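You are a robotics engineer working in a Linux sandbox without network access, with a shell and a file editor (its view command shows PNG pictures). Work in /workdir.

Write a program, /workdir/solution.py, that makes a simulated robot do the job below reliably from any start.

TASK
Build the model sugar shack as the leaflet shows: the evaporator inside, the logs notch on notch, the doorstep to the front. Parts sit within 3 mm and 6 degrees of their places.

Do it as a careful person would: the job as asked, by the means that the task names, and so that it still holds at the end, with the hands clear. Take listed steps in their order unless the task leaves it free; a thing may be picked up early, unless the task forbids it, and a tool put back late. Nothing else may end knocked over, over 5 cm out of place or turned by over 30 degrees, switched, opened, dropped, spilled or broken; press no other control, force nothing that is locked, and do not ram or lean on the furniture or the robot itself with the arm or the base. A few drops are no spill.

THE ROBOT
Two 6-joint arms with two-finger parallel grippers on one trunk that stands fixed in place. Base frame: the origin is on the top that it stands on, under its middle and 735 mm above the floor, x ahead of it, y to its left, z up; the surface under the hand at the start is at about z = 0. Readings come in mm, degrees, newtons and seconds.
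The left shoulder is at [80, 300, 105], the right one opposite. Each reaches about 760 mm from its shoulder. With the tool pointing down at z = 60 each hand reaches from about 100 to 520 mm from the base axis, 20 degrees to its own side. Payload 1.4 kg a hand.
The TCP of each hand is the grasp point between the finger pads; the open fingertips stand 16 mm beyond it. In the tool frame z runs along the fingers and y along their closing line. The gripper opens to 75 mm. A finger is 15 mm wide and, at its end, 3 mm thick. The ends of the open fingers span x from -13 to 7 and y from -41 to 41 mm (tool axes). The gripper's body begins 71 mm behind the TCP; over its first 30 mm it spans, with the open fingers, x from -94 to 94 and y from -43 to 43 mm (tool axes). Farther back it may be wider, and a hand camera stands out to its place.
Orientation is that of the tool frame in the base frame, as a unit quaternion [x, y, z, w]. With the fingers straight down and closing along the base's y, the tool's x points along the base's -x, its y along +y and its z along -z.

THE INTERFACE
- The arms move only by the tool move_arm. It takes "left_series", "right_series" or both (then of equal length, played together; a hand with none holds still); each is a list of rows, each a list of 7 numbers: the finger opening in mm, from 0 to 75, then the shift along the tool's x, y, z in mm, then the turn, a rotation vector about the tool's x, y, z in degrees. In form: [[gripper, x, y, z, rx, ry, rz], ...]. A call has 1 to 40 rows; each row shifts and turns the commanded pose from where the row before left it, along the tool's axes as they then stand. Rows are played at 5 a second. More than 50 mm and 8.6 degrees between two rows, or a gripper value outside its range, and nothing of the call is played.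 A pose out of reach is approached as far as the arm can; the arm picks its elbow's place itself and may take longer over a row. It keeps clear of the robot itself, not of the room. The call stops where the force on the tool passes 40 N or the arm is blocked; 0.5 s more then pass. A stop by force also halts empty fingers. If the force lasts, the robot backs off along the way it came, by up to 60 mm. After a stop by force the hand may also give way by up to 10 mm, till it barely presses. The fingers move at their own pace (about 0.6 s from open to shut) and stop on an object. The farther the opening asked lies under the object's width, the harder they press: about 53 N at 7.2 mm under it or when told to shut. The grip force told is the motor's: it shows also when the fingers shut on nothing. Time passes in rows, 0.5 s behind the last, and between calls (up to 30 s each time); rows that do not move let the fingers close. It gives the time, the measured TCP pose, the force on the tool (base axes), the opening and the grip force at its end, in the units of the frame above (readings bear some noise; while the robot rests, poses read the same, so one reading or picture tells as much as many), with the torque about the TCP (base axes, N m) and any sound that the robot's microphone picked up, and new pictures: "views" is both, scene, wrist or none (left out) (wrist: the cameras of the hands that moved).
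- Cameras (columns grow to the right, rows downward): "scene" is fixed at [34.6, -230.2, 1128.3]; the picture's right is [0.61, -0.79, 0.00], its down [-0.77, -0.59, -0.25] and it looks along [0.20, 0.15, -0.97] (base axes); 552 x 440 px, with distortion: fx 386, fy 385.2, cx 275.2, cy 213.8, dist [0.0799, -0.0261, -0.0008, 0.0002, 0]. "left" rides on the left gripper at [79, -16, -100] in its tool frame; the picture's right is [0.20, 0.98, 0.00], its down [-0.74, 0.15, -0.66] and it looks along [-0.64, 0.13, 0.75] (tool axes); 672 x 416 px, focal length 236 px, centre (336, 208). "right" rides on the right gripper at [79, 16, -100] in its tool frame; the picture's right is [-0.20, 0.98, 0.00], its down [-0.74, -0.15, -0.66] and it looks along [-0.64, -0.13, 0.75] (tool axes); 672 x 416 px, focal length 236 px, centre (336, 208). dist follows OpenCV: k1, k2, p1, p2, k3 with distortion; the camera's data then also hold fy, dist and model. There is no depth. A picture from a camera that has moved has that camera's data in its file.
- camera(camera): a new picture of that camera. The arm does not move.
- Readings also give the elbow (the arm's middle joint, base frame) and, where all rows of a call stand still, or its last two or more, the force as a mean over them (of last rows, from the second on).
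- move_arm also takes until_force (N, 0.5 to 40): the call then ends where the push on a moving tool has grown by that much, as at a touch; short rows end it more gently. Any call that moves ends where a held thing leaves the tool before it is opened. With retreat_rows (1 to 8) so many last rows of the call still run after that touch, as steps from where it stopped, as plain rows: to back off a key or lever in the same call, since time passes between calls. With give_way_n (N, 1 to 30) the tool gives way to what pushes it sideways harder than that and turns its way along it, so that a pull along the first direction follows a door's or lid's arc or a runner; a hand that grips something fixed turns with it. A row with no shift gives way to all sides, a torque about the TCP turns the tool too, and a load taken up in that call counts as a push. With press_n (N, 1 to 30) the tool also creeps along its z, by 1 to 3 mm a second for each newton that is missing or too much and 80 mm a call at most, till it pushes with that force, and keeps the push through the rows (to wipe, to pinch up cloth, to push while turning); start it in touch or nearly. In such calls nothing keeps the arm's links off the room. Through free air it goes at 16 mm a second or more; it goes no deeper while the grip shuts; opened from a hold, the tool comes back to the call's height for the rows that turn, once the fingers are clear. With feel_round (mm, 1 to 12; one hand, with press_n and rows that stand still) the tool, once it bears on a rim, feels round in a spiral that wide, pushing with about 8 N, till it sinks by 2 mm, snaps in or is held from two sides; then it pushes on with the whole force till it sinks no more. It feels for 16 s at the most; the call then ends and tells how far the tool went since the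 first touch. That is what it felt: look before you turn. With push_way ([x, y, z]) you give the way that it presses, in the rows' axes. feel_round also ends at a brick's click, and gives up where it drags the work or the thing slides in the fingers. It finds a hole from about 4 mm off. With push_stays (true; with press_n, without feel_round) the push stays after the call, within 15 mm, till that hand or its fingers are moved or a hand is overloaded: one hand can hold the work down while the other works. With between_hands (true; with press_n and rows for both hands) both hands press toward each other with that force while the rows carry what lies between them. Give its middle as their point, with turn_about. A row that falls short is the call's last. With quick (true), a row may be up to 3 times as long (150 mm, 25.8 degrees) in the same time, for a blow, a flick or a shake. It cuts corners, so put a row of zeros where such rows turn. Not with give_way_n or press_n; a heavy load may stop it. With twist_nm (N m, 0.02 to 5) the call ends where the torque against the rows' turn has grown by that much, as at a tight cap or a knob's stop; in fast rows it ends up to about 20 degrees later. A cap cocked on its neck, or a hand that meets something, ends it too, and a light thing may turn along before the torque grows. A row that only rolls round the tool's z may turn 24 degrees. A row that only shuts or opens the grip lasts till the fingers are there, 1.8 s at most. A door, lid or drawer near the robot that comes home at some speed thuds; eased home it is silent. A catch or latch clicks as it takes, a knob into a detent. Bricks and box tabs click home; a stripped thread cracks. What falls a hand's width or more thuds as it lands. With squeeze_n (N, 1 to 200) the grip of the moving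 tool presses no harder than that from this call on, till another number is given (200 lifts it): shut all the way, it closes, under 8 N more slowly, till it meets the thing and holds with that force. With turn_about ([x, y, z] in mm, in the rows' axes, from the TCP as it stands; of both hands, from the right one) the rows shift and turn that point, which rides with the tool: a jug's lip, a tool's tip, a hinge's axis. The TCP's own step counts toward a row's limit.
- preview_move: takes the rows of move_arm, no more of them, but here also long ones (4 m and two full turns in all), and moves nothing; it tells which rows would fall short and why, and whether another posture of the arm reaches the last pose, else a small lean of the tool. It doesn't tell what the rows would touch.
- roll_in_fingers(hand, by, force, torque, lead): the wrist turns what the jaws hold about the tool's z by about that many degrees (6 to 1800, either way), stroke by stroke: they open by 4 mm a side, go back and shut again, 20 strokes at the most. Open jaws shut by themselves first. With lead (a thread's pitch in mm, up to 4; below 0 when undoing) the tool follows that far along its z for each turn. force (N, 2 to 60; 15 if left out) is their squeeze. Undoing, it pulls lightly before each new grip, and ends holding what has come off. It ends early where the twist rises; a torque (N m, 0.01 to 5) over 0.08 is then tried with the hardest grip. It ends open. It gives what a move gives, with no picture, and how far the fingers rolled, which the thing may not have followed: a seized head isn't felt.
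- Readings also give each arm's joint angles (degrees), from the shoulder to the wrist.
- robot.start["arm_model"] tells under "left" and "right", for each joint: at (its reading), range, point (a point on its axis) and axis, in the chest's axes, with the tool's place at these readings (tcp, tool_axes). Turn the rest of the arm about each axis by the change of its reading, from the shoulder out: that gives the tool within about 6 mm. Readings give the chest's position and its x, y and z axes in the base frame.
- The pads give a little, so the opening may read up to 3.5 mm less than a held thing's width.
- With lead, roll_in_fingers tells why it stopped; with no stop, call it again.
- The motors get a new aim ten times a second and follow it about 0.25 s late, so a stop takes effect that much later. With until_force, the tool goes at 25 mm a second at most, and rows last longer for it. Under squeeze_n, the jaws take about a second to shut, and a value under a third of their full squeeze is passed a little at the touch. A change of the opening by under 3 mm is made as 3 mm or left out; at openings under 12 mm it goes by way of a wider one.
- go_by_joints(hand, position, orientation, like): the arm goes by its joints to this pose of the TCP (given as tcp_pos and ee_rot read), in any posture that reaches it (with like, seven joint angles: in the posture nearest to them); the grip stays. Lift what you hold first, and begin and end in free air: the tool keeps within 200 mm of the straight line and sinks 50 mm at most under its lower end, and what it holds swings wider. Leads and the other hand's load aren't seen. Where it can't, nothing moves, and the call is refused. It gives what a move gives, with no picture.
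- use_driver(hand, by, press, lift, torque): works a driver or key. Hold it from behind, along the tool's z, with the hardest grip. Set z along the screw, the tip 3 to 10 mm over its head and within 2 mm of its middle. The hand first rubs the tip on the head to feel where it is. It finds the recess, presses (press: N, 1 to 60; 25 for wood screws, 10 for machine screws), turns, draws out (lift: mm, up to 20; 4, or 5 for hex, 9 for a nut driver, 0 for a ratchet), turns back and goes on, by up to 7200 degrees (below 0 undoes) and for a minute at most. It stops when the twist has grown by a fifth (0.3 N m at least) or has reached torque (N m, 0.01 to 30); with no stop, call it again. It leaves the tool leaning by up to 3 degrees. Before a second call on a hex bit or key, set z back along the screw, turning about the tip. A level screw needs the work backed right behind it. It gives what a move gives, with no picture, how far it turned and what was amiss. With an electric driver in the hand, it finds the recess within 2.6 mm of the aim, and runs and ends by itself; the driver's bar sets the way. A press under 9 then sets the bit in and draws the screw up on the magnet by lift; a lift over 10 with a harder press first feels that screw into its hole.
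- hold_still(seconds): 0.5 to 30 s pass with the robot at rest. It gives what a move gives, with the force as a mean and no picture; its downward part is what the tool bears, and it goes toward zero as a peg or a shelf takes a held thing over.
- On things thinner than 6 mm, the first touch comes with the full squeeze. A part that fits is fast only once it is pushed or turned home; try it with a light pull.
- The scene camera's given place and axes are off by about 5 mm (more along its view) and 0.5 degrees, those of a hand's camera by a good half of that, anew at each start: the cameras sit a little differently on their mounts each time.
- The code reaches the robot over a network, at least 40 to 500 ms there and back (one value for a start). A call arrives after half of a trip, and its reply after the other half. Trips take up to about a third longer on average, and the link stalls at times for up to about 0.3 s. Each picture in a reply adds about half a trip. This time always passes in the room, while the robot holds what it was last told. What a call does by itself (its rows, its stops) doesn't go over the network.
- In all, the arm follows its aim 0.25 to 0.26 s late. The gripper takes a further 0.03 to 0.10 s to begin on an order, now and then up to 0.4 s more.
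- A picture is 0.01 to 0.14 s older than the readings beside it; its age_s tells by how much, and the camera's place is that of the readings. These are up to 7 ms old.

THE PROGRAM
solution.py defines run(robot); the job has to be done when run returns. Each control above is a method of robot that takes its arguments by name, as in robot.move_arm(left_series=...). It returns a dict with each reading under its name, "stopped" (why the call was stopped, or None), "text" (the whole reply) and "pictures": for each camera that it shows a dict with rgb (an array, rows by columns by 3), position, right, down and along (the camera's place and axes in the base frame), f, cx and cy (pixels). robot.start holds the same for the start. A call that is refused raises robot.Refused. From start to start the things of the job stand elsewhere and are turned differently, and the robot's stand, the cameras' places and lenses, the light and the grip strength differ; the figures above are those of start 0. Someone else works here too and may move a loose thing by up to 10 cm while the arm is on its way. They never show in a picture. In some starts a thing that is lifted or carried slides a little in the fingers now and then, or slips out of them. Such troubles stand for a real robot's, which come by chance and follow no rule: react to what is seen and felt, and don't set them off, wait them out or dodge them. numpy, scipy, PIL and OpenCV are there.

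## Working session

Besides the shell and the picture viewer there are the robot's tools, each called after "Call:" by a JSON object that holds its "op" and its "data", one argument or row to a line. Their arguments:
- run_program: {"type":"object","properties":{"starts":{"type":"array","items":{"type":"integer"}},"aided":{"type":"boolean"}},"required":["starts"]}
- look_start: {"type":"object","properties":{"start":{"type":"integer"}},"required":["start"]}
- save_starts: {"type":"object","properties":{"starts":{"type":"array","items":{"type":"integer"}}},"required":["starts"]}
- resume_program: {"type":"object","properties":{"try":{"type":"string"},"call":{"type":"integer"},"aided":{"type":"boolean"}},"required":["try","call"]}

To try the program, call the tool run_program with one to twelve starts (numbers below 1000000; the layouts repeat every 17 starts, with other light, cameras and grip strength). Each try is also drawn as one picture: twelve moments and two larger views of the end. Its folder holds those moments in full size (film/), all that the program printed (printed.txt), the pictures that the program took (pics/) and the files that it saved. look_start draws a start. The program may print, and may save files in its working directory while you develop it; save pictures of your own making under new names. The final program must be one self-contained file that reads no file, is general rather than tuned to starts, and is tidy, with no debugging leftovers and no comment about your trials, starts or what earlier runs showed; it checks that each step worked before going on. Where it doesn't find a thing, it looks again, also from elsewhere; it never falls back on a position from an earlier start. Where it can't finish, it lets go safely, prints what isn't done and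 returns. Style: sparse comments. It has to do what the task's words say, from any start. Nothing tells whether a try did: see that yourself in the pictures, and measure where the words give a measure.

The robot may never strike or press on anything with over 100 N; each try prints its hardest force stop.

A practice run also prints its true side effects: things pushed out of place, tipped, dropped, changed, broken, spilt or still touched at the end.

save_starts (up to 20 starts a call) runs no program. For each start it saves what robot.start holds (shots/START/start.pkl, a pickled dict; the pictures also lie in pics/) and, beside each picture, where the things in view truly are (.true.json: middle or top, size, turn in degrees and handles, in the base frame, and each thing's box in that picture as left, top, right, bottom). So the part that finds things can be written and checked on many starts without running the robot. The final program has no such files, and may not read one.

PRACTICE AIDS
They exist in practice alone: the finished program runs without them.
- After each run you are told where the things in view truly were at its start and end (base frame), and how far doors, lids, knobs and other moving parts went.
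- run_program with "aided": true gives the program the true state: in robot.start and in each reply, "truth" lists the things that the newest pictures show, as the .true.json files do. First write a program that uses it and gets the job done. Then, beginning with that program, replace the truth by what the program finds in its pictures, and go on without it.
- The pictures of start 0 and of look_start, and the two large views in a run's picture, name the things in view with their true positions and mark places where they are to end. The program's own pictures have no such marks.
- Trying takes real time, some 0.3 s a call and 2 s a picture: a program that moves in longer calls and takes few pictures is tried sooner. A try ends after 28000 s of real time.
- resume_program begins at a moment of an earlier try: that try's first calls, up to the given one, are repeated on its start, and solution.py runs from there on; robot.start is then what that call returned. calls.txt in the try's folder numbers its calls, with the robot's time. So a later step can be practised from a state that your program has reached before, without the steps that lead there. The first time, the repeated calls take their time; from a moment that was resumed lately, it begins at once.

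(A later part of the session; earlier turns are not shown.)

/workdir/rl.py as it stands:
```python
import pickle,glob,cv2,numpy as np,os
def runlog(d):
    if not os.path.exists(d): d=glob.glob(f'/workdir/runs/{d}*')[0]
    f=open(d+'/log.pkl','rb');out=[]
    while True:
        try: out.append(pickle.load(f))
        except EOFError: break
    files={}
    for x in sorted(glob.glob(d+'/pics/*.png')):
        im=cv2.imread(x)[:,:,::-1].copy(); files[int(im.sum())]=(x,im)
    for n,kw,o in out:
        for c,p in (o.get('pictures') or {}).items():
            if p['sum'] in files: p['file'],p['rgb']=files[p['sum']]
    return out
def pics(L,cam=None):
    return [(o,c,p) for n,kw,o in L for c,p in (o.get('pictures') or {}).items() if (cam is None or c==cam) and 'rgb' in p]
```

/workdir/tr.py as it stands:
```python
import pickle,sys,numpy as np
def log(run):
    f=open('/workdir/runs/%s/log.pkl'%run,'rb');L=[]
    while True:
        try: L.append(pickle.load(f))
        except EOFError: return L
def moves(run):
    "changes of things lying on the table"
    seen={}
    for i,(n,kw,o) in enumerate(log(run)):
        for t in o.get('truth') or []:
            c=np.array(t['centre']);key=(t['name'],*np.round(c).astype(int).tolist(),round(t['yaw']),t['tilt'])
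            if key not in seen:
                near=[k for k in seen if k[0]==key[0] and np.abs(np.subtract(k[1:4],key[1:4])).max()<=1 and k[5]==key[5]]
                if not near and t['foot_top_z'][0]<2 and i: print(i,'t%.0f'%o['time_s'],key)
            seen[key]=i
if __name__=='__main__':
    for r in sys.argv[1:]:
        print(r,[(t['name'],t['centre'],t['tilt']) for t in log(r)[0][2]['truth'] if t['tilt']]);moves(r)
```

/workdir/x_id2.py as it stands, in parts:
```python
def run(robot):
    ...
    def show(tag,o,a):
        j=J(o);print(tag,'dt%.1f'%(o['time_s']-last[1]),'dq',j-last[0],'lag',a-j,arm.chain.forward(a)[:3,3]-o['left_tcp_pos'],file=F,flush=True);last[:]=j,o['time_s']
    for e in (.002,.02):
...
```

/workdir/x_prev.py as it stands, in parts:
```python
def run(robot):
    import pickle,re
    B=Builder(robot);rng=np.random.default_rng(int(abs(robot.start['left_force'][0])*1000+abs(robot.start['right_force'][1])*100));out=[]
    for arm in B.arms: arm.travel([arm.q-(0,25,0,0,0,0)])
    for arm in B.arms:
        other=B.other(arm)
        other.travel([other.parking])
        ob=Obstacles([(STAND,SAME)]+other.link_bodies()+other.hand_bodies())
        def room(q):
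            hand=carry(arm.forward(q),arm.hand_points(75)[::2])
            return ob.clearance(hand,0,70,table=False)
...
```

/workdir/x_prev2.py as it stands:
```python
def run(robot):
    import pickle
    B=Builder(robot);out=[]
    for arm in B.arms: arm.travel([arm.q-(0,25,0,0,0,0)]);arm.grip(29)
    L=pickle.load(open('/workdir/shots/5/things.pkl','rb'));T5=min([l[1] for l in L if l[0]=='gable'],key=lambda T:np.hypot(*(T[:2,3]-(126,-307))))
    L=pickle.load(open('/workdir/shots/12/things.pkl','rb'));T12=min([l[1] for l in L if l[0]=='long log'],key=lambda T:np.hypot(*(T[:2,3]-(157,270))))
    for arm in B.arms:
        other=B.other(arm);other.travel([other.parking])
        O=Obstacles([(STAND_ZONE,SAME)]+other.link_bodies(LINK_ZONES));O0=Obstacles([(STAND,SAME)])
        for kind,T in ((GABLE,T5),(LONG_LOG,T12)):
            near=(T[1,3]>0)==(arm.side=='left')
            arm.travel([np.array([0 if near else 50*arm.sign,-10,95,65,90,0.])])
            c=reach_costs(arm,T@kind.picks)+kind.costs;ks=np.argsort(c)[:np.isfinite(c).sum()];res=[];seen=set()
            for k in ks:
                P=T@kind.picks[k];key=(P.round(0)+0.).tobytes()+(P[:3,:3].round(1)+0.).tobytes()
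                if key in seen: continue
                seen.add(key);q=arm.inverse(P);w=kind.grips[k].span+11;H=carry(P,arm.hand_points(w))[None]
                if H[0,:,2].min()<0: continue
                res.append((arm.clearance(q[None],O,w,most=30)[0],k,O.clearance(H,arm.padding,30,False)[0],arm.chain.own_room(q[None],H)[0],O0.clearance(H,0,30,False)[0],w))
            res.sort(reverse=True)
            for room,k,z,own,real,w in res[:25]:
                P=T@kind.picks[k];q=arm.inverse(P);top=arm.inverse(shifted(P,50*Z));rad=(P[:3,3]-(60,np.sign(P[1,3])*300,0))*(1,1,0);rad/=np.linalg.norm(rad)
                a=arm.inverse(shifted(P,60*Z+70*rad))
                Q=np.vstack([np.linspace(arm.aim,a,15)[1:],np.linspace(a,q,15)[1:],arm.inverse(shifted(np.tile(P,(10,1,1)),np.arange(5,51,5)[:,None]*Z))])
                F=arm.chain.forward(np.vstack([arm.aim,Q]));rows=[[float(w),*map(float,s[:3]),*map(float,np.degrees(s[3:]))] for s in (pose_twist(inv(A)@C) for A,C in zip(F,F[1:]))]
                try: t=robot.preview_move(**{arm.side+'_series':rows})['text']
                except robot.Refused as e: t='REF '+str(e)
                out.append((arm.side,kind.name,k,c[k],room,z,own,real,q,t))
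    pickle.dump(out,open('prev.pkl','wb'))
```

View /workdir/view/a.png

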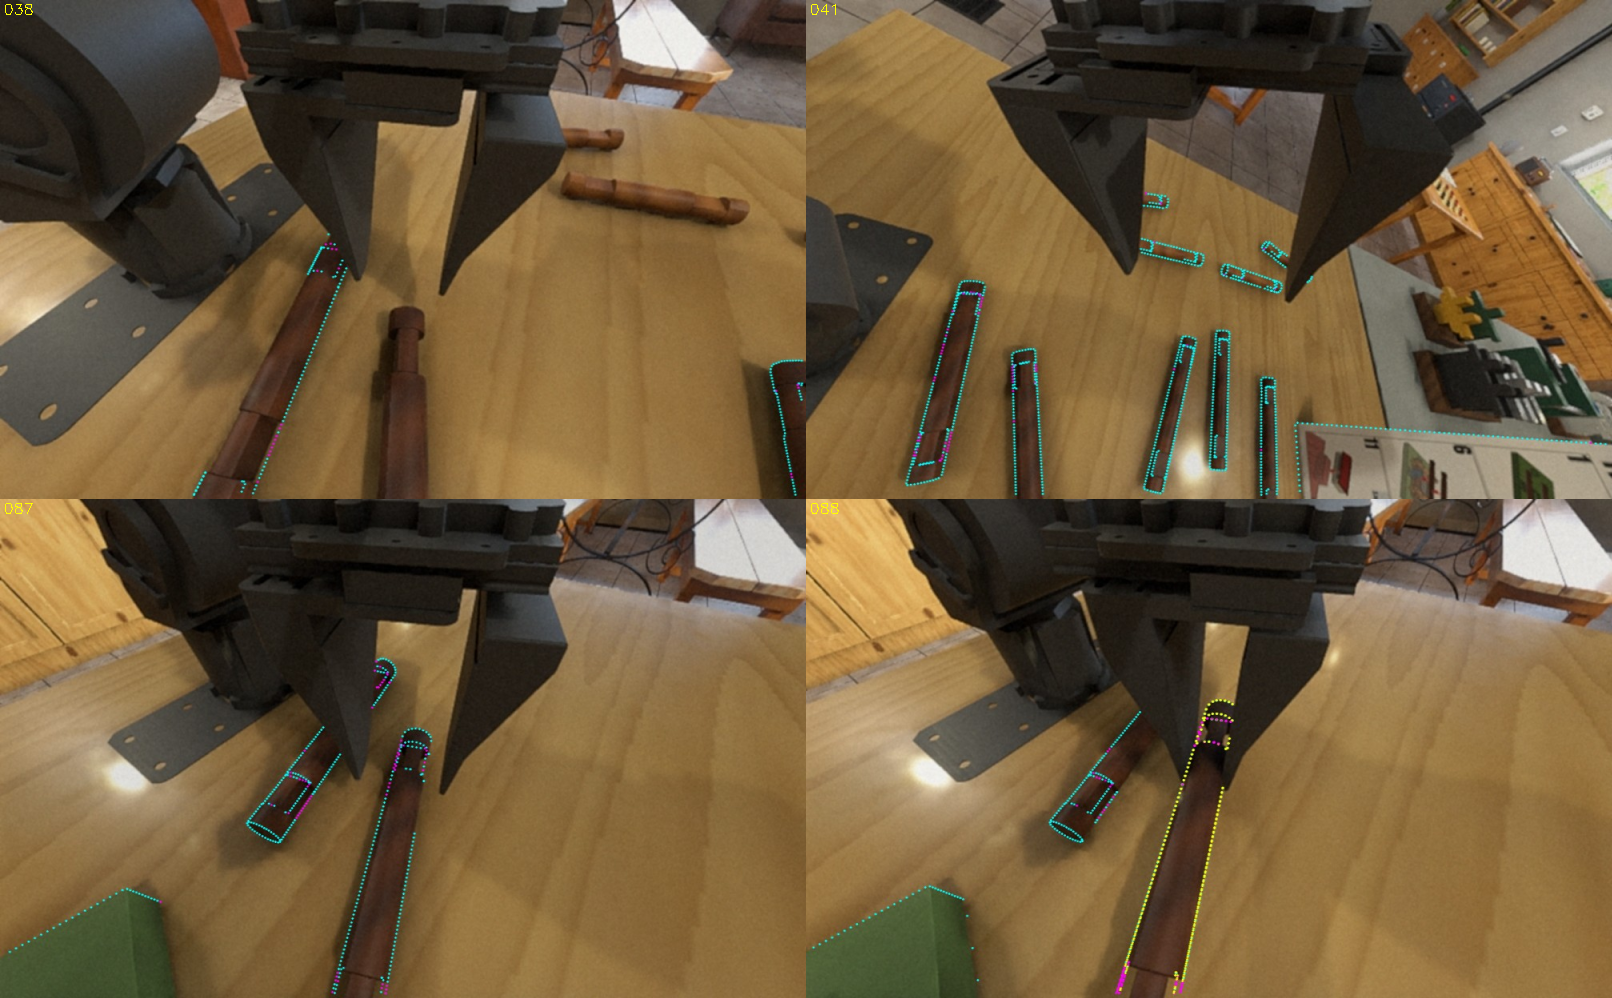

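```bash
cd /workdir && python3 - <<'E'
from tr import *
for run,olds in (('022_start16',[(202,300),(291,285)]),('022_start15',[(214,194),(280,254)]),('022_start10',[(407,261),(463,248),(367,256),(526,198)])):
    L=log(run);print(run)
    for p in olds:
        s=[i for i,(n,kw,o) in enumerate(L) for t in o.get('truth') or [] if t['name']=='long log' and np.hypot(*np.subtract(t['centre'][:2],p))<3 and t['centre'][2]<12]
        print(p,'last seen',s[-3:])
L=log('022_start16')
for i in range(228,250): print(i,L[i][0],'truth' in L[i][2],len(L[i][2].get('truth') or []),L[i][2]['time_s'],L[i][2]['left_tcp_pos'],L[i][2]['left_force'],[ (t['centre'][:2],t['tilt']) for t in L[i][2].get('truth') or [] if t['name']=='long log' and t['centre'][0]<300 and t['centre'][1]>200])
E
grep -E "STEP|PLAN|travel" runs/022_start16/trace.txt | sed -n 18,45p | cut -c1-150
```

```text
022_start16
(202, 300) last seen [244, 245, 246]
(291, 285) last seen [244, 245, 246]
022_start15
(214, 194) last seen [256, 257, 258]
(280, 254) last seen [681, 682, 683]
022_start10
(407, 261) last seen [388, 389, 390]
(463, 248) last seen [424, 425, 426]
(367, 256) last seen [530, 531, 532]
(526, 198) last seen [770, 771, 772]
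228 go_by_joints True 16 355.3 [255.1, 94.1, 74.4] [0.5, -0.5, -1.1] [([202.0, 300.0], 0), ([291.0, 285.0], 0)]
229 go_by_joints True 16 356.3 [254.8, 94.6, 66.8] [0.6, -0.7, 1.6] [([202.0, 300.0], 0), ([291.0, 285.0], 0)]
230 go_by_joints True 16 357.2 [253.9, 94.3, 61.5] [1.2, -0.4, 2.7] [([202.0, 300.0], 0), ([291.0, 285.0], 0)]
231 move_arm True 16 358.2 [254.0, 94.5, 61.5] [0.9, -0.2, 0.9] [([202.0, 300.0], 0), ([291.0, 285.0], 0)]
232 go_by_joints True 16 360.0 [255.3, 95.1, 59.6] [2.8, -2.9, 0.5] [([202.0, 300.0], 0), ([291.0, 285.0], 0)]
233 go_by_joints True 16 360.9 [254.7, 94.4, 59.6] [1.2, -2.1, 0.7] [([202.0, 300.0], 0), ([291.0, 285.0], 0)]
234 go_by_joints True 16 361.9 [255.1, 94.8, 58.0] [0.8, -1.3, 0.1] [([202.0, 300.0], 0), ([291.0, 285.0], 0)]
235 go_by_joints True 16 362.9 [255.4, 94.6, 56.7] [-0.1, -0.1, 2.6] [([202.0, 300.0], 0), ([291.0, 285.0], 0)]
236 go_by_joints True 16 363.9 [254.8, 94.5, 54.8] [-0.1, -0.4, 1.2] [([202.0, 300.0], 0), ([291.0, 285.0], 0)]
237 go_by_joints True 16 364.9 [255.3, 94.5, 52.4] [-0.1, 0.2, 0.8] [([202.0, 300.0], 0), ([291.0, 285.0], 0)]
238 go_by_joints True 16 365.8 [255.4, 94.8, 51.3] [1.6, -1.1, 0.8] [([202.0, 300.0], 0), ([291.0, 285.0], 0)]
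239 go_by_joints True 16 366.8 [255.4, 94.9, 51.3] [1.5, -2.0, 2.0] [([202.0, 300.0], 0), ([291.0, 285.0], 0)]
240 go_by_joints True 16 367.8 [255.3, 95.1, 51.4] [-3.2, 1.9, -1.3] [([202.0, 300.0], 0), ([291.0, 285.0], 0)]
241 move_arm True 16 369.1 [255.4, 95.0, 51.4] [-1.1, 1.0, -0.1] [([202.0, 300.0], 0), ([291.0, 285.0], 0)]
242 go_by_joints True 16 370.1 [254.5, 95.5, 54.6] [0.4, 0.0, -2.7] [([202.0, 300.0], 0), ([291.0, 285.0], 0)]
243 go_by_joints True 16 371.1 [255.9, 94.6, 59.7] [-1.1, -1.1, -2.8] [([202.0, 300.0], 0), ([291.0, 285.0], 0)]
244 go_by_joints True 16 372.0 [255.5, 94.7, 66.3] [-0.3, 0.2, -1.7] [([202.0, 300.0], 0), ([291.0, 285.0], 0)]
245 go_by_joints True 16 373.0 [255.9, 95.0, 74.3] [-0.4, 0.1, -3.3] [([202.0, 300.0], 0), ([291.0, 285.0], 0)]
246 move_arm True 16 374.0 [256.0, 94.8, 74.3] [-0.6, 0.5, -1.3] [([202.0, 300.0], 0), ([291.0, 285.0], 0)]
247 move_arm True 16 380.6 [194.7, 318.3, 41.6] [2.6, -0.6, 1.4] [([158.0, 290.0], 82), ([232.0, 243.0], 98)]
248 go_by_joints True 16 381.6 [196.2, 317.9, 41.5] [-0.7, 1.3, -0.9] [([158.0, 290.0], 82), ([232.0, 243.0], 98)]
249 move_arm True 16 383.0 [196.5, 318.4, 41.5] [0.5, -0.7, 0.1] [([158.0, 290.0], 82), ([232.0, 243.0], 98)]
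  travel left t105 1 to [157. 604. 433.] q [-70. -12.  62.  62.  90.  -0.] err [0.27 0.73 0.03]
  travel right t113 3 to [ 296. -102.   79.] q [-33.  15.  98.  67.  92. -50.] err [-1.07 -0.9  -1.1 ]
  travel right t133 3 to [217.  17.  80.] q [-64.  29.  78.  73.  92.   8.] err [ 0.74 -0.42 -0.75]
STEP 1 evaporator t159 call 87
 PLAN evaporator right cost 0.1 at [ 244. -194.   -0.] grasp [-0.  0. 30.] w 23.4 23.4 tilt 0 spot None cpu 0.0
  travel right t165 3 to [ 244. -194.   59.] q [-26.  -1. 121.  60.  91. -20.] err [-0.19 -0.27 -0.35]
  travel right t182 5 to [240.  63.  65.] q [-57.  33.  75.  72.  93. -75.] err [ 0.16 -0.47 -2.23]
  travel right t192 5 to [240.  63.  65.] q [-69.  30.  79.  70.  91.  93.] err [-0.13 -0.22 -3.06]
STEP 2 short log t222 call 136
 PLAN short log left cost 0.4 at [435. 418.   9.] grasp [-0.  0. 12.] w 18 18.0 tilt 0 spot None cpu 0.4
  travel right t232 1 to [ 166. -605.  432.] q [ 70. -12.  62.  62.  90.   0.] err [-0.26  1.32 -0.38]
  travel left t238 1 to [434. 419.  41.] q [-15.  39.  72.  70.  89. -25.] err [-1.1   0.39 -2.05]
  travel left t258 3 to [292.  47.  64.] q [ 52.  23.  91.  66.  87. -58.] err [-0.48 -0.27 -0.51]
STEP 3 short log t278 call 174
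 PLAN short log left cost 0.3 at [234. 420.   9.] grasp [ 0.  0. 14.] w 18 18.0 tilt 0 spot None cpu 0.6
  travel left t284 3 to [234. 420.  44.] q [-27.  -2. 126.  56.  89. -34.] err [-0.82 -0.87 -1.22]
  travel left t304 5 to [190.  81.  67.] q [ 64.   4. 113.  62.  87. -45.] err [-1.    0.03 -0.69]
STEP 4 long log t324 call 210
 PLAN long log left cost 0.7 at [458. 294.   9.] grasp [ 0.  0. 12.] w 18 18.0 tilt 0 spot None cpu 3.4
  travel left t333 3 to [458. 294.  42.] q [  7.  32.  83.  66.  89. -83.] err [-0.63 -0.28 -1.38]
  travel left t352 3 to [253.  96.  73.] q [ 42.  13. 103.  65.  87.  22.] err [-0.27  0.63 -1.28]
STEP 5 long log t374 call 246
 PLAN long log left cost 1.0 at [198. 301.   9.] grasp [-22.   0.  12.] w 18 18.0 tilt 0 spot None cpu 1.4
  travel left t382 1 to [194. 322.  43.] q [-27. -28. 145.  63.  89.  75.] err [ 0.53 -0.75  0.19]
  travel left t390 1 to [296. 181. 264.] q [-5. -6. 95. 82. 42. 38.] err [-0.18  0.31 -1.21]
  travel left t397 1 to [263. 136. 310.] q [  8. -13.  88.  80.  47.  39.] err [-0.38  0.55  1.05]
  travel left t404 1 to [262. 329. 242.] q [-36. -26. 105.  79.  64.  48.] err [-0.74 -1.05  0.18]
STEP 5 long log t404 call 260
```

```bash
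cd /workdir && cat snap.py lib.py rerun.py; sed -n 258,263p runs/022_start16/calls.txt | cut -c1-200; head -5 runs/022_start16/calls.txt | cut -c1-200
```

```text
import pickle,numpy as np,glob,io,os,cv2
def dump(g,obj,path):
    names={id(v):k for k,v in g.items() if isinstance(v,(g['Kind'],g['Shape'],type)) and k[0]!='_' and (k.isupper() or k in('Builder','Scene','Thing','Arm','Chain','Frame','Belief','Step','Shape','Kind'))}
    class P(pickle.Pickler):
        def persistent_id(s,o):
            if id(o) in names: return names[id(o)]
            if isinstance(o,g['View']) or type(o).__name__=='Count': return 'none'
    with open(path,'wb') as f: P(f,4).dump(obj)
def load(g,path):
    class U(pickle.Unpickler):
        def persistent_load(s,k): return None if k=='none' else g[k]
    with open(path,'rb') as f: return U(f).load()
import glob
for _f in sorted(glob.glob('/workdir/src/*.py')): exec(compile(open(_f).read(),_f,'exec'))
np.set_printoptions(precision=2,suppress=True,linewidth=200)
"replay a try's log through its own program, to make snapshots"
import os,sys;os.environ['OMP_NUM_THREADS']='1';os.environ['OPENBLAS_NUM_THREADS']='1'
sys.path.insert(0,'/workdir')
from rl import *
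from multiprocessing import Pool
class Done(BaseException): pass
class Mock:
    class Refused(Exception): pass
    def __init__(s,d): s.L=runlog(d);s.start=s.L[0][2];s.k=1
    def __getattr__(s,n):
        def f(**kw):
            if s.k>=len(s.L): raise Done
            m,k,o=s.L[s.k]
            same=m==n and set(k)==set(kw) and all(np.shape(kw[a])==np.shape(k[a]) and np.allclose(kw[a],k[a],atol=.05) for a in kw if not isinstance(kw[a],str))
            if not same:
                if n=='go_by_joints': raise s.Refused('refused')
                print('diverged at',s.k);raise Done
            s.k+=1;return o
        return f
def f(d):
    d=os.path.abspath(d);R=Mock(d);g={};exec(compile(open(d+'/solution.py').read(),'sol','exec'),g);os.chdir(d)
    exec(open('/workdir/spy.py').read().replace("open('trace.txt','w')","open('trace2.txt','w')"),g)
    try: g['spy_run'](R)
    except Done: pass
    print(d,R.k,len(R.L),flush=True)
if __name__=='__main__':
    with Pool(2,maxtasksperchild=1) as p: p.map(f,[os.path.abspath(a) for a in sys.argv[1:]],1)
258 402.6 s move_arm
259 403.6 s go_by_joints
260 404.5 s move_arm
261 409.9 s move_arm
262 415.7 s move_arm
263 416.6 s go_by_joints
1 5.2 s move_arm
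2 6.2 s go_by_joints
3 9.3 s move_arm
4 10.3 s go_by_joints
5 14.9 s move_arm
```

```bash
cd /workdir && ls && wc -l src/* && cat src/a_geom.py src/b_parts.py
```

```text
R.pkl
T5.txt
__pycache__
all.py
all.txt
an1.py
an2.py
an3.py
an4.py
an5.py
an6.py
an7.py
ba.py
base004.pkl
build.py
cal.py
cfg.py
chain0.py
col.pkl
col0.py
crops.py
dev.py
ed.py
ev.py
fing.py
geo.py
kin.py
lib.py
lst.py
lt.py
meas.py
meas006.pkl
meas2.py
mock.py
mocktest.py
mont.py
old_geom.py
old_vision.py
pics
plantest.py
plot.py
puttest.py
replay.py
rerun.py
rl.py
runs
shots
sm.py
sn.py
snap.py
solution.py
spy.py
src
src_016
srv.py
start0
t1.py
t10.py
t11.py
t12.py
t2.py
t20.py
t3.py
t30.py
t31.py
t32.py
t33.py
t34.py
t35.py
t36.py
t37.py
t38.py
t39.py
t4.py
t40.py
t41.py
t42.py
t43.py
t44.py
t5.py
t6.py
t7.py
t8.py
t9.py
tr.py
trace.py
train.py
tune.py
view
x006.pkl
x_dev.py
x_dither.py
x_id.py
x_id2.py
x_id3.py
x_prev.py
x_prev2.py
x_survey.py
  205 src/a_geom.py
  167 src/b_parts.py
   30 src/c0_colour.py
  343 src/c1_vision.py
   78 src/d_belief.py
  302 src/e_arm.py
  181 src/f_plan.py
  275 src/g_scene.py
  320 src/h_job.py
 1901 total
"""Builds the model sugar shack: finds the parts with the hand cameras and sets them in the leaflet's order."""
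import itertools
from functools import cache
from types import SimpleNamespace as Fit

import cv2
import numpy as np
from scipy.linalg import block_diag
from scipy.spatial import ConvexHull
from scipy.spatial.transform import Rotation

# ---------------------------------------------------------------- poses (4 x 4, mm, degrees)

X, Y, Z = np.eye(3)
SAME = np.eye(4)


def pose(place=(0, 0, 0), axes=np.eye(3)):
    T = np.eye(4)
    T[:3, :3], T[:3, 3] = axes, place
    return T


def turn(axis, degrees):
    return pose(axes=Rotation.from_rotvec(np.asarray(axis, float) * degrees, degrees=True).as_matrix())


def spin(axis, degrees):
    """Rotation matrices about the x, y or z axis (0, 1, 2) for an array of angles."""
    a = np.radians(degrees)
    R = np.zeros(np.shape(a) + (3, 3))
    i, j = (axis + 1) % 3, (axis + 2) % 3
    R[..., axis, axis] = 1
    R[..., i, i] = R[..., j, j] = np.cos(a)
    R[..., j, i], R[..., i, j] = np.sin(a), -np.sin(a)
    return R


def aligned(a, b):
    """The least turn that takes direction a to direction b."""
    axis = np.cross(a, b)
    sine = np.linalg.norm(axis)
    return turn(axis / sine if sine > 1e-9 else X, np.degrees(np.arctan2(sine, np.dot(a, b))))


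def inv(T):
    return pose(-T[:3, :3].T @ T[:3, 3], T[:3, :3].T)


def carry(T, points):
    return np.asarray(points, float) @ np.swapaxes(T[..., :3, :3], -1, -2) + T[..., None, :3, 3]


def shifted(T, by):
    T = T.copy()
    T[..., :3, 3] += by
    return T


def twist_pose(v):
    return pose(v[:3], Rotation.from_rotvec(v[3:]).as_matrix())


def pose_twist(T):
    return np.r_[T[:3, 3], Rotation.from_matrix(T[:3, :3]).as_rotvec()]


def adjoint(T):
    A = np.zeros((6, 6))
    A[:3, :3] = A[3:, 3:] = T[:3, :3]
    A[:3, 3:] = np.cross(T[:3, 3], T[:3, :3].T).T
    return A


def gap(A, B):
    """Distance and angle between two poses."""
    v = pose_twist(inv(A) @ B)
    return np.linalg.norm(v[:3]), np.degrees(np.linalg.norm(v[3:]))


def blend(A, B, share):
    return A @ twist_pose(pose_twist(inv(A) @ B) * share)


def spread(mm, degrees, axes=SAME):
    """Covariance of a pose from its standard deviations along the given axes."""
    A = adjoint(axes)
    return A * np.r_[np.broadcast_to(mm, 3), np.radians(np.broadcast_to(degrees, 3))] ** 2 @ A.T


# ---------------------------------------------------------------- shapes

def box(x, y, z):
    spans = [s if isinstance(s, tuple) else (-s, s) for s in (x, y, z)]
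    return np.array(list(itertools.product(*spans)), float)


def prism(outline, x):
    return np.array([(end, y, z) for end in (x if isinstance(x, tuple) else (-x, x)) for y, z in outline], float)


def ring(radius, z, sides=16):
    a = (np.arange(sides) + .5) * 2 * np.pi / sides
    return np.c_[radius * np.cos(a), radius * np.sin(a), np.full(sides, z)]


def lathe(*profile, sides=16):
    return np.vstack([ring(radius, z, sides) for radius, z in profile])


def rim(x, y, z):
    return np.array([(x[0], y[0], z), (x[1], y[0], z), (x[1], y[1], z), (x[0], y[1], z)], float)


class Shape:
    """A union of convex solids (corner points, material), with outlines drawn on upward faces."""

    def __init__(self, solids, outlines=()):
        self.solids = [(np.asarray(points, float), MATERIALS.index(material)) for points, material in solids]
        self.corners = np.vstack([points for points, _ in self.solids] + list(outlines))
        planes, self.first, face_material, edges, sides = [], [], [], [], []
        offset = 0
        for points, material in self.solids:
            equations = ConvexHull(points).equations
            equations = equations[np.unique(equations.round(4) + 0., axis=0, return_index=True)[1]]
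            on = np.abs(points @ equations[:, :3].T + equations[:, 3]) < 1e-3
            for a, b in zip(*np.nonzero(np.triu(on.T.astype(int) @ on == 2, 1))):
                edges.append(np.flatnonzero(on[:, a] & on[:, b]) + offset)
                sides.append((equations[a, :3], equations[b, :3]))
            self.first.append(len(planes))
            planes += list(equations)
            face_material += [material] * len(equations)
            offset += len(points)
        solid_edges = len(edges)
        for outline in outlines:
            edges += [(offset + i, offset + (i + 1) % len(outline)) for i in range(len(outline))]
            sides += [(Z, Z)] * len(outline)
            offset += len(outline)
        self.planes, self.edges, self.sides = np.array(planes), np.array(edges), np.array(sides)
        self.face_material = np.array(face_material)
        boxes = [np.c_[np.r_[np.eye(3), -np.eye(3)], np.r_[-points.max(0), points.min(0)]] for points, _ in self.solids]
        self.walls = np.vstack([np.r_[a, b] for a, b in zip(np.split(self.planes, self.first[1:]), boxes)])
        self.drawn = np.arange(len(edges)) >= solid_edges
        self.sharp = self.drawn | ((self.sides[:, 0] * self.sides[:, 1]).sum(1) < .72)
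        self.size = np.linalg.norm(np.ptp(self.corners, axis=0))

    def cast(self, origin, rays):
        """Depth and face of each ray's first hit (inf for a miss)."""
        slope = rays @ self.planes[:, :3].T
        slope[slope == 0] = 1e-12
        t = -(self.planes[:, :3] @ origin + self.planes[:, 3]) / slope
        entering = np.where(slope < 0, t, -np.inf)
        enter = np.maximum.reduceat(entering, self.first, axis=1)
        leave = np.minimum.reduceat(np.where(slope > 0, t, np.inf), self.first, axis=1)
        depth = np.where((enter < leave) & (enter > 0), enter, np.inf).min(1)
        return depth, (entering == depth[:, None]).argmax(1)

    def distance(self, points):
        """How far points are outside the shape (a lower bound; below zero inside)."""
        heights = self.walls[:, :3] @ points.T + self.walls[:, 3:]
        return np.min([part.max(0) for part in np.split(heights, self.first[1:] + 6 * np.arange(1, len(self.first)))], 0)

    def scatter(self, count):
        """Points spread over the surface, with their normals (as long as their share of area) and materials."""
        faces, normals, materials = [], [], []
        for points, material in self.solids:
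            hull = ConvexHull(points)
            faces += list(points[hull.simplices])
            normals += list(hull.equations[:, :3])
            materials += [material] * len(hull.simplices)
        faces = np.array(faces)
        total = np.cumsum(np.linalg.norm(np.cross(faces[:, 1] - faces[:, 0], faces[:, 2] - faces[:, 0]), axis=1)) / 2
        k = np.searchsorted(total, (np.arange(count) + .5) * total[-1] / count)
        points = (faces[k] * np.random.default_rng(0).dirichlet((1.3,) * 3, count)[..., None]).sum(1)
        normals, materials = np.array(normals)[k], np.array(materials)[k]
        bare = self.distance(points + .3 * normals) > 0
        return points[bare], normals[bare] * total[-1] / count, materials[bare]

    def skin(self, spacing, count):
        """Points along the edges and on the faces."""
        lines = [np.linspace(a, b, 2 + int(np.linalg.norm(b - a) / spacing)) for a, b in self.corners[self.edges]]
        points = np.vstack(lines + [self.scatter(count)[0]])
        return points[np.unique((points * 2 / spacing).round(), axis=0, return_index=True)[1]]


class Obstacles:
    """The table and bodies (shape, pose) on it."""

    def __init__(self, bodies):
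        corners = [carry(T, shape.corners) for shape, T in bodies]
        self.bodies = [(shape, inv(T)) for shape, T in bodies]
        self.low, self.high = np.array([c.min(0) for c in corners]), np.array([c.max(0) for c in corners])

    def clearance(self, balls, radii, most, table=True):
        """The room, up to most, that each set of balls has."""
        points, radii = balls.reshape(-1, 3), np.broadcast_to(radii, balls.shape[:2]).ravel()
        room = np.minimum(points[:, 2] - radii if table else np.inf + radii, most)
        low, high = points - (radii + most)[:, None], points + (radii + most)[:, None]
        for i in np.flatnonzero(((self.low < high.max(0)) & (self.high > low.min(0))).all(1)):
            near = np.flatnonzero(low[:, 2] < self.high[i, 2])
            near = near[((low[near] < self.high[i]) & (high[near] > self.low[i])).all(1)]
            if len(near):
                shape, back = self.bodies[i]
                room[near] = np.minimum(room[near], shape.distance(carry(back, points[near])) - radii[near])
        return room.reshape(balls.shape[:2]).min(1)
# ---------------------------------------------------------------- the kit

MATERIALS = ['table', 'light wood', 'dark wood', 'green', 'red', 'blue', 'yellow', 'grey', 'dark', 'white', 'steel',
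             'any']
TIP = 16
FINGER = [(TIP, -6, 3), (-10, -27, 7.5), (-32, -45, 17), (-50, -62, 24), (-62, -92, 25)]  # z, far x, thickness
HALF_TURNS = [SAME, turn(Z, 180)]
LOG_TURNS = HALF_TURNS + [turn(X, 180), turn(Y, 180)]


class Kind:
    """A kind of part. A pinch is (middle, closing axis, width, depths of the fingertips past the middle, cost)."""

    def __init__(self, name, count, shape, symmetries=(SAME,), pinches=(), lookalikes=(), rolls=(), yaws=(0, 360),
                 skews=()):
        self.name, self.count, self.shape, self.yaws = name, count, shape, yaws
        self.symmetries, self.lookalikes, self.rolls = np.array(symmetries), list(lookalikes), list(rolls)
        self.hull, self.surface = Shape([(shape.corners, 'grey')]), shape.scatter(500)
        self.skin = shape.skin(7, 200)
        volumes = [ConvexHull(points).volume for points, _ in shape.solids]
        self.middle = np.average([points.mean(0) for points, _ in shape.solids], 0, volumes)
        self.downs = self.stable_sides() if pinches else -Z[None]
        self.rests = [self.laid(aligned(down, -Z)) for i, down in enumerate(self.downs)
                      if not (self.symmetries[:, :3, :3] @ down @ self.downs[:i].T > .96).any()]
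        self.grips = [grip for pinch in pinches for grip in self.pinched(*pinch, skews)]
        self.grasps, self.picks, self.costs = (np.array([getattr(grip, name) for grip in self.grips])
                                               for name in ('grasp', 'pick', 'cost'))

    def pinched(self, middle, axis, width, depths, cost, skews):
        """Tool poses for a pinch. Out of level reach the hand picks askew, and the part tips into the pads."""
        pads = np.array([(x, y, z) for z, far, _ in FINGER for x in (far, far / 2, 7) for y in (-width / 2, width / 2)])
        pads = np.vstack(np.linspace(pads[:-6], pads[6:], 9))
        for side, angle, depth in itertools.product((1, -1), range(0, 360, 10), depths):
            grasp = pose(middle) @ aligned(Y, side * np.array(axis, float)) @ turn(Y, angle) @ pose((depth - TIP) * Z)
            if self.shape.distance(carry(grasp, pads)).min() < -.5:
                continue
            for skew in [0] + [s * skew for skew in skews for s in (-1, 1) if grasp[2, 2] < -.7]:
                tipped = pose(middle) @ turn(np.cross(axis, Z), skew) @ pose(np.negative(middle))
                yield Fit(grasp=grasp, pick=tipped @ grasp, width=width, span=width + .6 * abs(skew),
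                          cost=cost + .3 * (1 - depth / max(depths)) + .5 * bool(skew))

    def stable_sides(self):
        """The directions that can point down as it lies on the table, upright first."""
        planes = self.hull.planes
        feet = self.middle - planes[:, :3] * (planes[:, :3] @ self.middle + planes[:, 3])[:, None]
        beyond = np.where(planes[:, :3] @ planes[:, :3].T < .995, feet @ planes[:, :3].T + planes[:, 3], -1)
        downs = planes[beyond.max(1) < -.3, :3]
        return downs[np.argsort(downs[:, 2])]

    def laid(self, T):
        """The nearest pose in which it lies on the table."""
        downs = self.downs @ T[:3, :3].T
        T = pose(T[:3, 3]) @ aligned(downs[downs[:, 2].argmin()], -Z) @ pose(axes=T[:3, :3])
        return shifted(T, -Z * carry(T, self.shape.corners)[:, 2].min())


def log_solids(half, notch, material, sill=False):
    body = [tuple(corner) for corner in ring(9 / np.cos(np.pi / 12), 0, 12)[:, :2]]
    neck = [(s * y, t * z) for s in (-1, 1) for t in (-1, 1) for y, z in ((9, 2.41), (7.75, 4.5))]
    if sill:
        body, neck = ([(y, z) for y, z in outline if z > 0] + [(9, 0), (-9, 0)] for outline in (body, neck))
    solids = [prism(body, notch - 10)]
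    for s in (-1, 1):
        solids += [prism(body, (s * (notch + 10), s * half)), prism(neck, (s * (notch - 10), s * (notch + 10)))]
    return [(points, material) for points in solids]


def log_kind(name, half, notch, material, offsets):
    pinches = [((x, 0, 0), turn(X, roll)[:3, 1], 18, (0, 2, 4, 6), abs(x) / 60)
               for roll in range(0, 180, 30) for x in offsets]
    return Kind(name, 6, Shape(log_solids(half, notch, material)), LOG_TURNS, pinches,
                [pose(x * X) for x in (-36, -16, 16, 36)], rolls=[turn(X, roll) for roll in range(30, 180, 30)])


def base_shape():
    sills = [(points + (4, y, 22), material) for y in (-34, 34)
             for points, material in log_solids(75, 54, 'dark wood', sill=True)]
    pockets = [rim((-25, 33), (-13, 13), 22), rim((-20, 12), (-65.3, -45.3), 22), rim((75, 101), (-13, 13), 22),
               ring(14, 22) - 88 * X]
    return Shape([(box(112, 74, (0, 22)), 'green')] + sills, pockets)


def gable_shape():
    solids = [prism([(-55, 4.5), (55, 4.5), (55, 10.5), (0, 49), (-55, 10.5)], 9), box(9, 24, (0, 4.5)),
              box(9, (44, 55), (0, 4.5)), box(9, (-55, -44), (0, 4.5))]
    return Shape([(points, 'grey') for points in solids])


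def roof_shape():
    def slab(side, width, top, bottom):
        return [corner for t in (top, bottom) for corner in
                ((0, 50.3 - 1.22 * t), (side * (width - .573 * t), 50.3 - .7 * width - .819 * t))]

    solids = [box(29, 11, (42, 66))]
    for side in (-1, 1):
        solids.append(prism(slab(side, 64, 0, 3), 69))
        solids += [prism(slab(side, 61.3, 3, 9), (end * 65, end * 69)) for end in (-1, 1)]
    return Shape([(points, 'red') for points in solids])


def around(step):
    return [turn(Z, angle) for angle in range(0, 360, step)]


LEAFLET = Kind('leaflet', 1, Shape([(prism([(0, 0), (4, 0), (148, 262), (144, 264)], 212), 'white')]),
               lookalikes=[pose(x * X) for x in (-83, -40, 40, 83)], yaws=(-100, -80))
BASE = Kind('base', 1, base_shape(), lookalikes=[turn(Z, 180)])
ROOF = Kind('roof', 1, roof_shape(), HALF_TURNS, [((0, 0, 58), Y, 22, (6, 11), 0)], skews=(7,))
CUPOLA = Kind('cupola', 1, Shape([(box(33.6, 16.3, (0, 18.6)), 'white'),
                                  (prism([(-18, 18.6), (18, 18.6), (18, 20.5), (0, 30.4), (-18, 20.5)], 37), 'red')]),
              HALF_TURNS, [((0, 0, 19), Y, 36, (7, 12), 0)], skews=(8, 15))
GABLE = Kind('gable', 2, gable_shape(), HALF_TURNS,
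             [((0, y, z), X, 18, depths, abs(y) / 60) for y, z, depths in
              ((0, 30, (6, 14)), (-18, 22, (6, 14)), (18, 22, (6, 14)), (-40, 13, (4,)), (40, 13, (4,)))],
             skews=(8, 14, 20, 26))
LONG_LOG = log_kind('long log', 75, 54, 'dark wood', (0, -12, 12, -22, 22, -32, 32))
SHORT_LOG = log_kind('short log', 55, 34, 'light wood', (0, -12, 12))
CHIMNEY = Kind('chimney', 1, Shape([(box(11.8, 11.8, (0, 58)), 'grey'), (lathe((6.5, 58), (6.5, 132)), 'any'),
                                    (lathe((10, 132), (1, 139.3)), 'steel')]), around(90),
               [((0, 0, 46), axis, 23.6, (6, 14), 0) for axis in (X, Y)]
               + [((0, 0, z), T[:3, 0], width, (6, 12), cost) for T in around(15)[:12]
                  for z, width, cost in ((80, 13, .3), (100, 13, .4), (112, 13, .5), (120, 13, .5), (132, 20, 1.5))],
               around(30)[1:3])
EVAPORATOR = Kind('evaporator', 1, Shape([(box(27.8, 11.8, (0, 26)), 'dark'), (box(27.2, 11.6, (26, 33.7)), 'steel')]),
                  HALF_TURNS, [((0, 0, 22), Y, 23.4, (4, 8), 0), ((0, 0, 22), X, 55.8, (4, 8), .2)])
DOOR = Kind('door', 1, Shape([(box(15, 8.8, (0, 10.7)), 'grey'), (box(15, (1.3, 8.6), (10.7, 55.8)), 'blue')]),
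            pinches=[((0, 5, 46), Y, 7.7, (4, 9), .2), ((0, 5, 42), X, 29.6, (4, 14), 0)],
            lookalikes=[pose((0, 10, 0)) @ turn(Z, 180)])
BARREL = Kind('barrel', 1, Shape([(lathe((11.6, 0), (13, 2.7), (13, 37.3), (11.6, 40), sides=24), 'yellow')]),
              around(5), [((0, 0, z), T[:3, 0], 26, depths, cost) for T in around(30)[:6]
                          for z, depths, cost in ((27, (4, 11), 0), (36, (4,), .6))])
KINDS = [LEAFLET, BASE, ROOF, CUPOLA, BARREL, DOOR, GABLE, EVAPORATOR, CHIMNEY, LONG_LOG, SHORT_LOG]


class Step:
    """A part's seat, how deep it goes into what holds it, and the side from which it comes.

    Holders are earlier steps on which it rests at two bearings, with some slack."""

    def __init__(self, kind, seat, depth=0, holders=(), bearing=0 * Z, slack=0, away=0 * Z):
        self.kind, self.seat, self.depth, self.away = kind, seat, depth, away
        self.holders, self.bearings, self.slack = holders, seat[:3, 3] + [bearing, -bearing], slack
        self.thing = None

    def target(self):
        """Its seat, drawn toward where the holders have come to lie."""
        if not self.holders:
            return self.seat
        offsets = np.array([carry(step.thing.local @ inv(step.thing.seat), point)[0] - point
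                            for step, point in zip(self.holders, self.bearings)]) * (1, 1, 0)
        offsets -= offsets.clip(-self.slack, self.slack)
        span = self.bearings[0] - self.bearings[1]
        yaw = np.degrees(np.cross(span, offsets[0] - offsets[1])[2] / (span @ span))
        return shifted(self.seat, offsets.mean(0)) @ turn(Z, yaw)


def leaflet_steps():
    """The parts in the leaflet's order, with their seats on the base; its front is -y."""
    steps, along = [Step(DOOR, pose((-4, -55.3, 15)), 7), Step(EVAPORATOR, pose((4, 0, 15)), 7)], []
    for z in (31, 49, 67):
        across = [Step(SHORT_LOG, pose((4 + x, 0, z)) @ turn(Z, 90), 4.5, along, 34 * Y, .8) for x in (54, -54)]
        along = [Step(LONG_LOG, pose((4, y, z + 9)), 4.5, across, 54 * X, .8) for y in (34, -34)]
        steps += across + along
    gables = [Step(GABLE, pose((4 + x, 0, 76)), 4.5, along, 34 * Y, .2) for x in (54, -54)]
    roof = Step(ROOF, pose((4, 0, 78)), 8, gables, 54 * X, 1.2)
    return steps + gables + [roof, Step(CUPOLA, pose((4, 0, 135.5)), 8.5, [roof, roof], 29 * X, .2),
                             Step(BARREL, pose((-88, 0, 15)), 7, away=-X), Step(CHIMNEY, pose((88, 0, 15)), 7, away=X)]
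```

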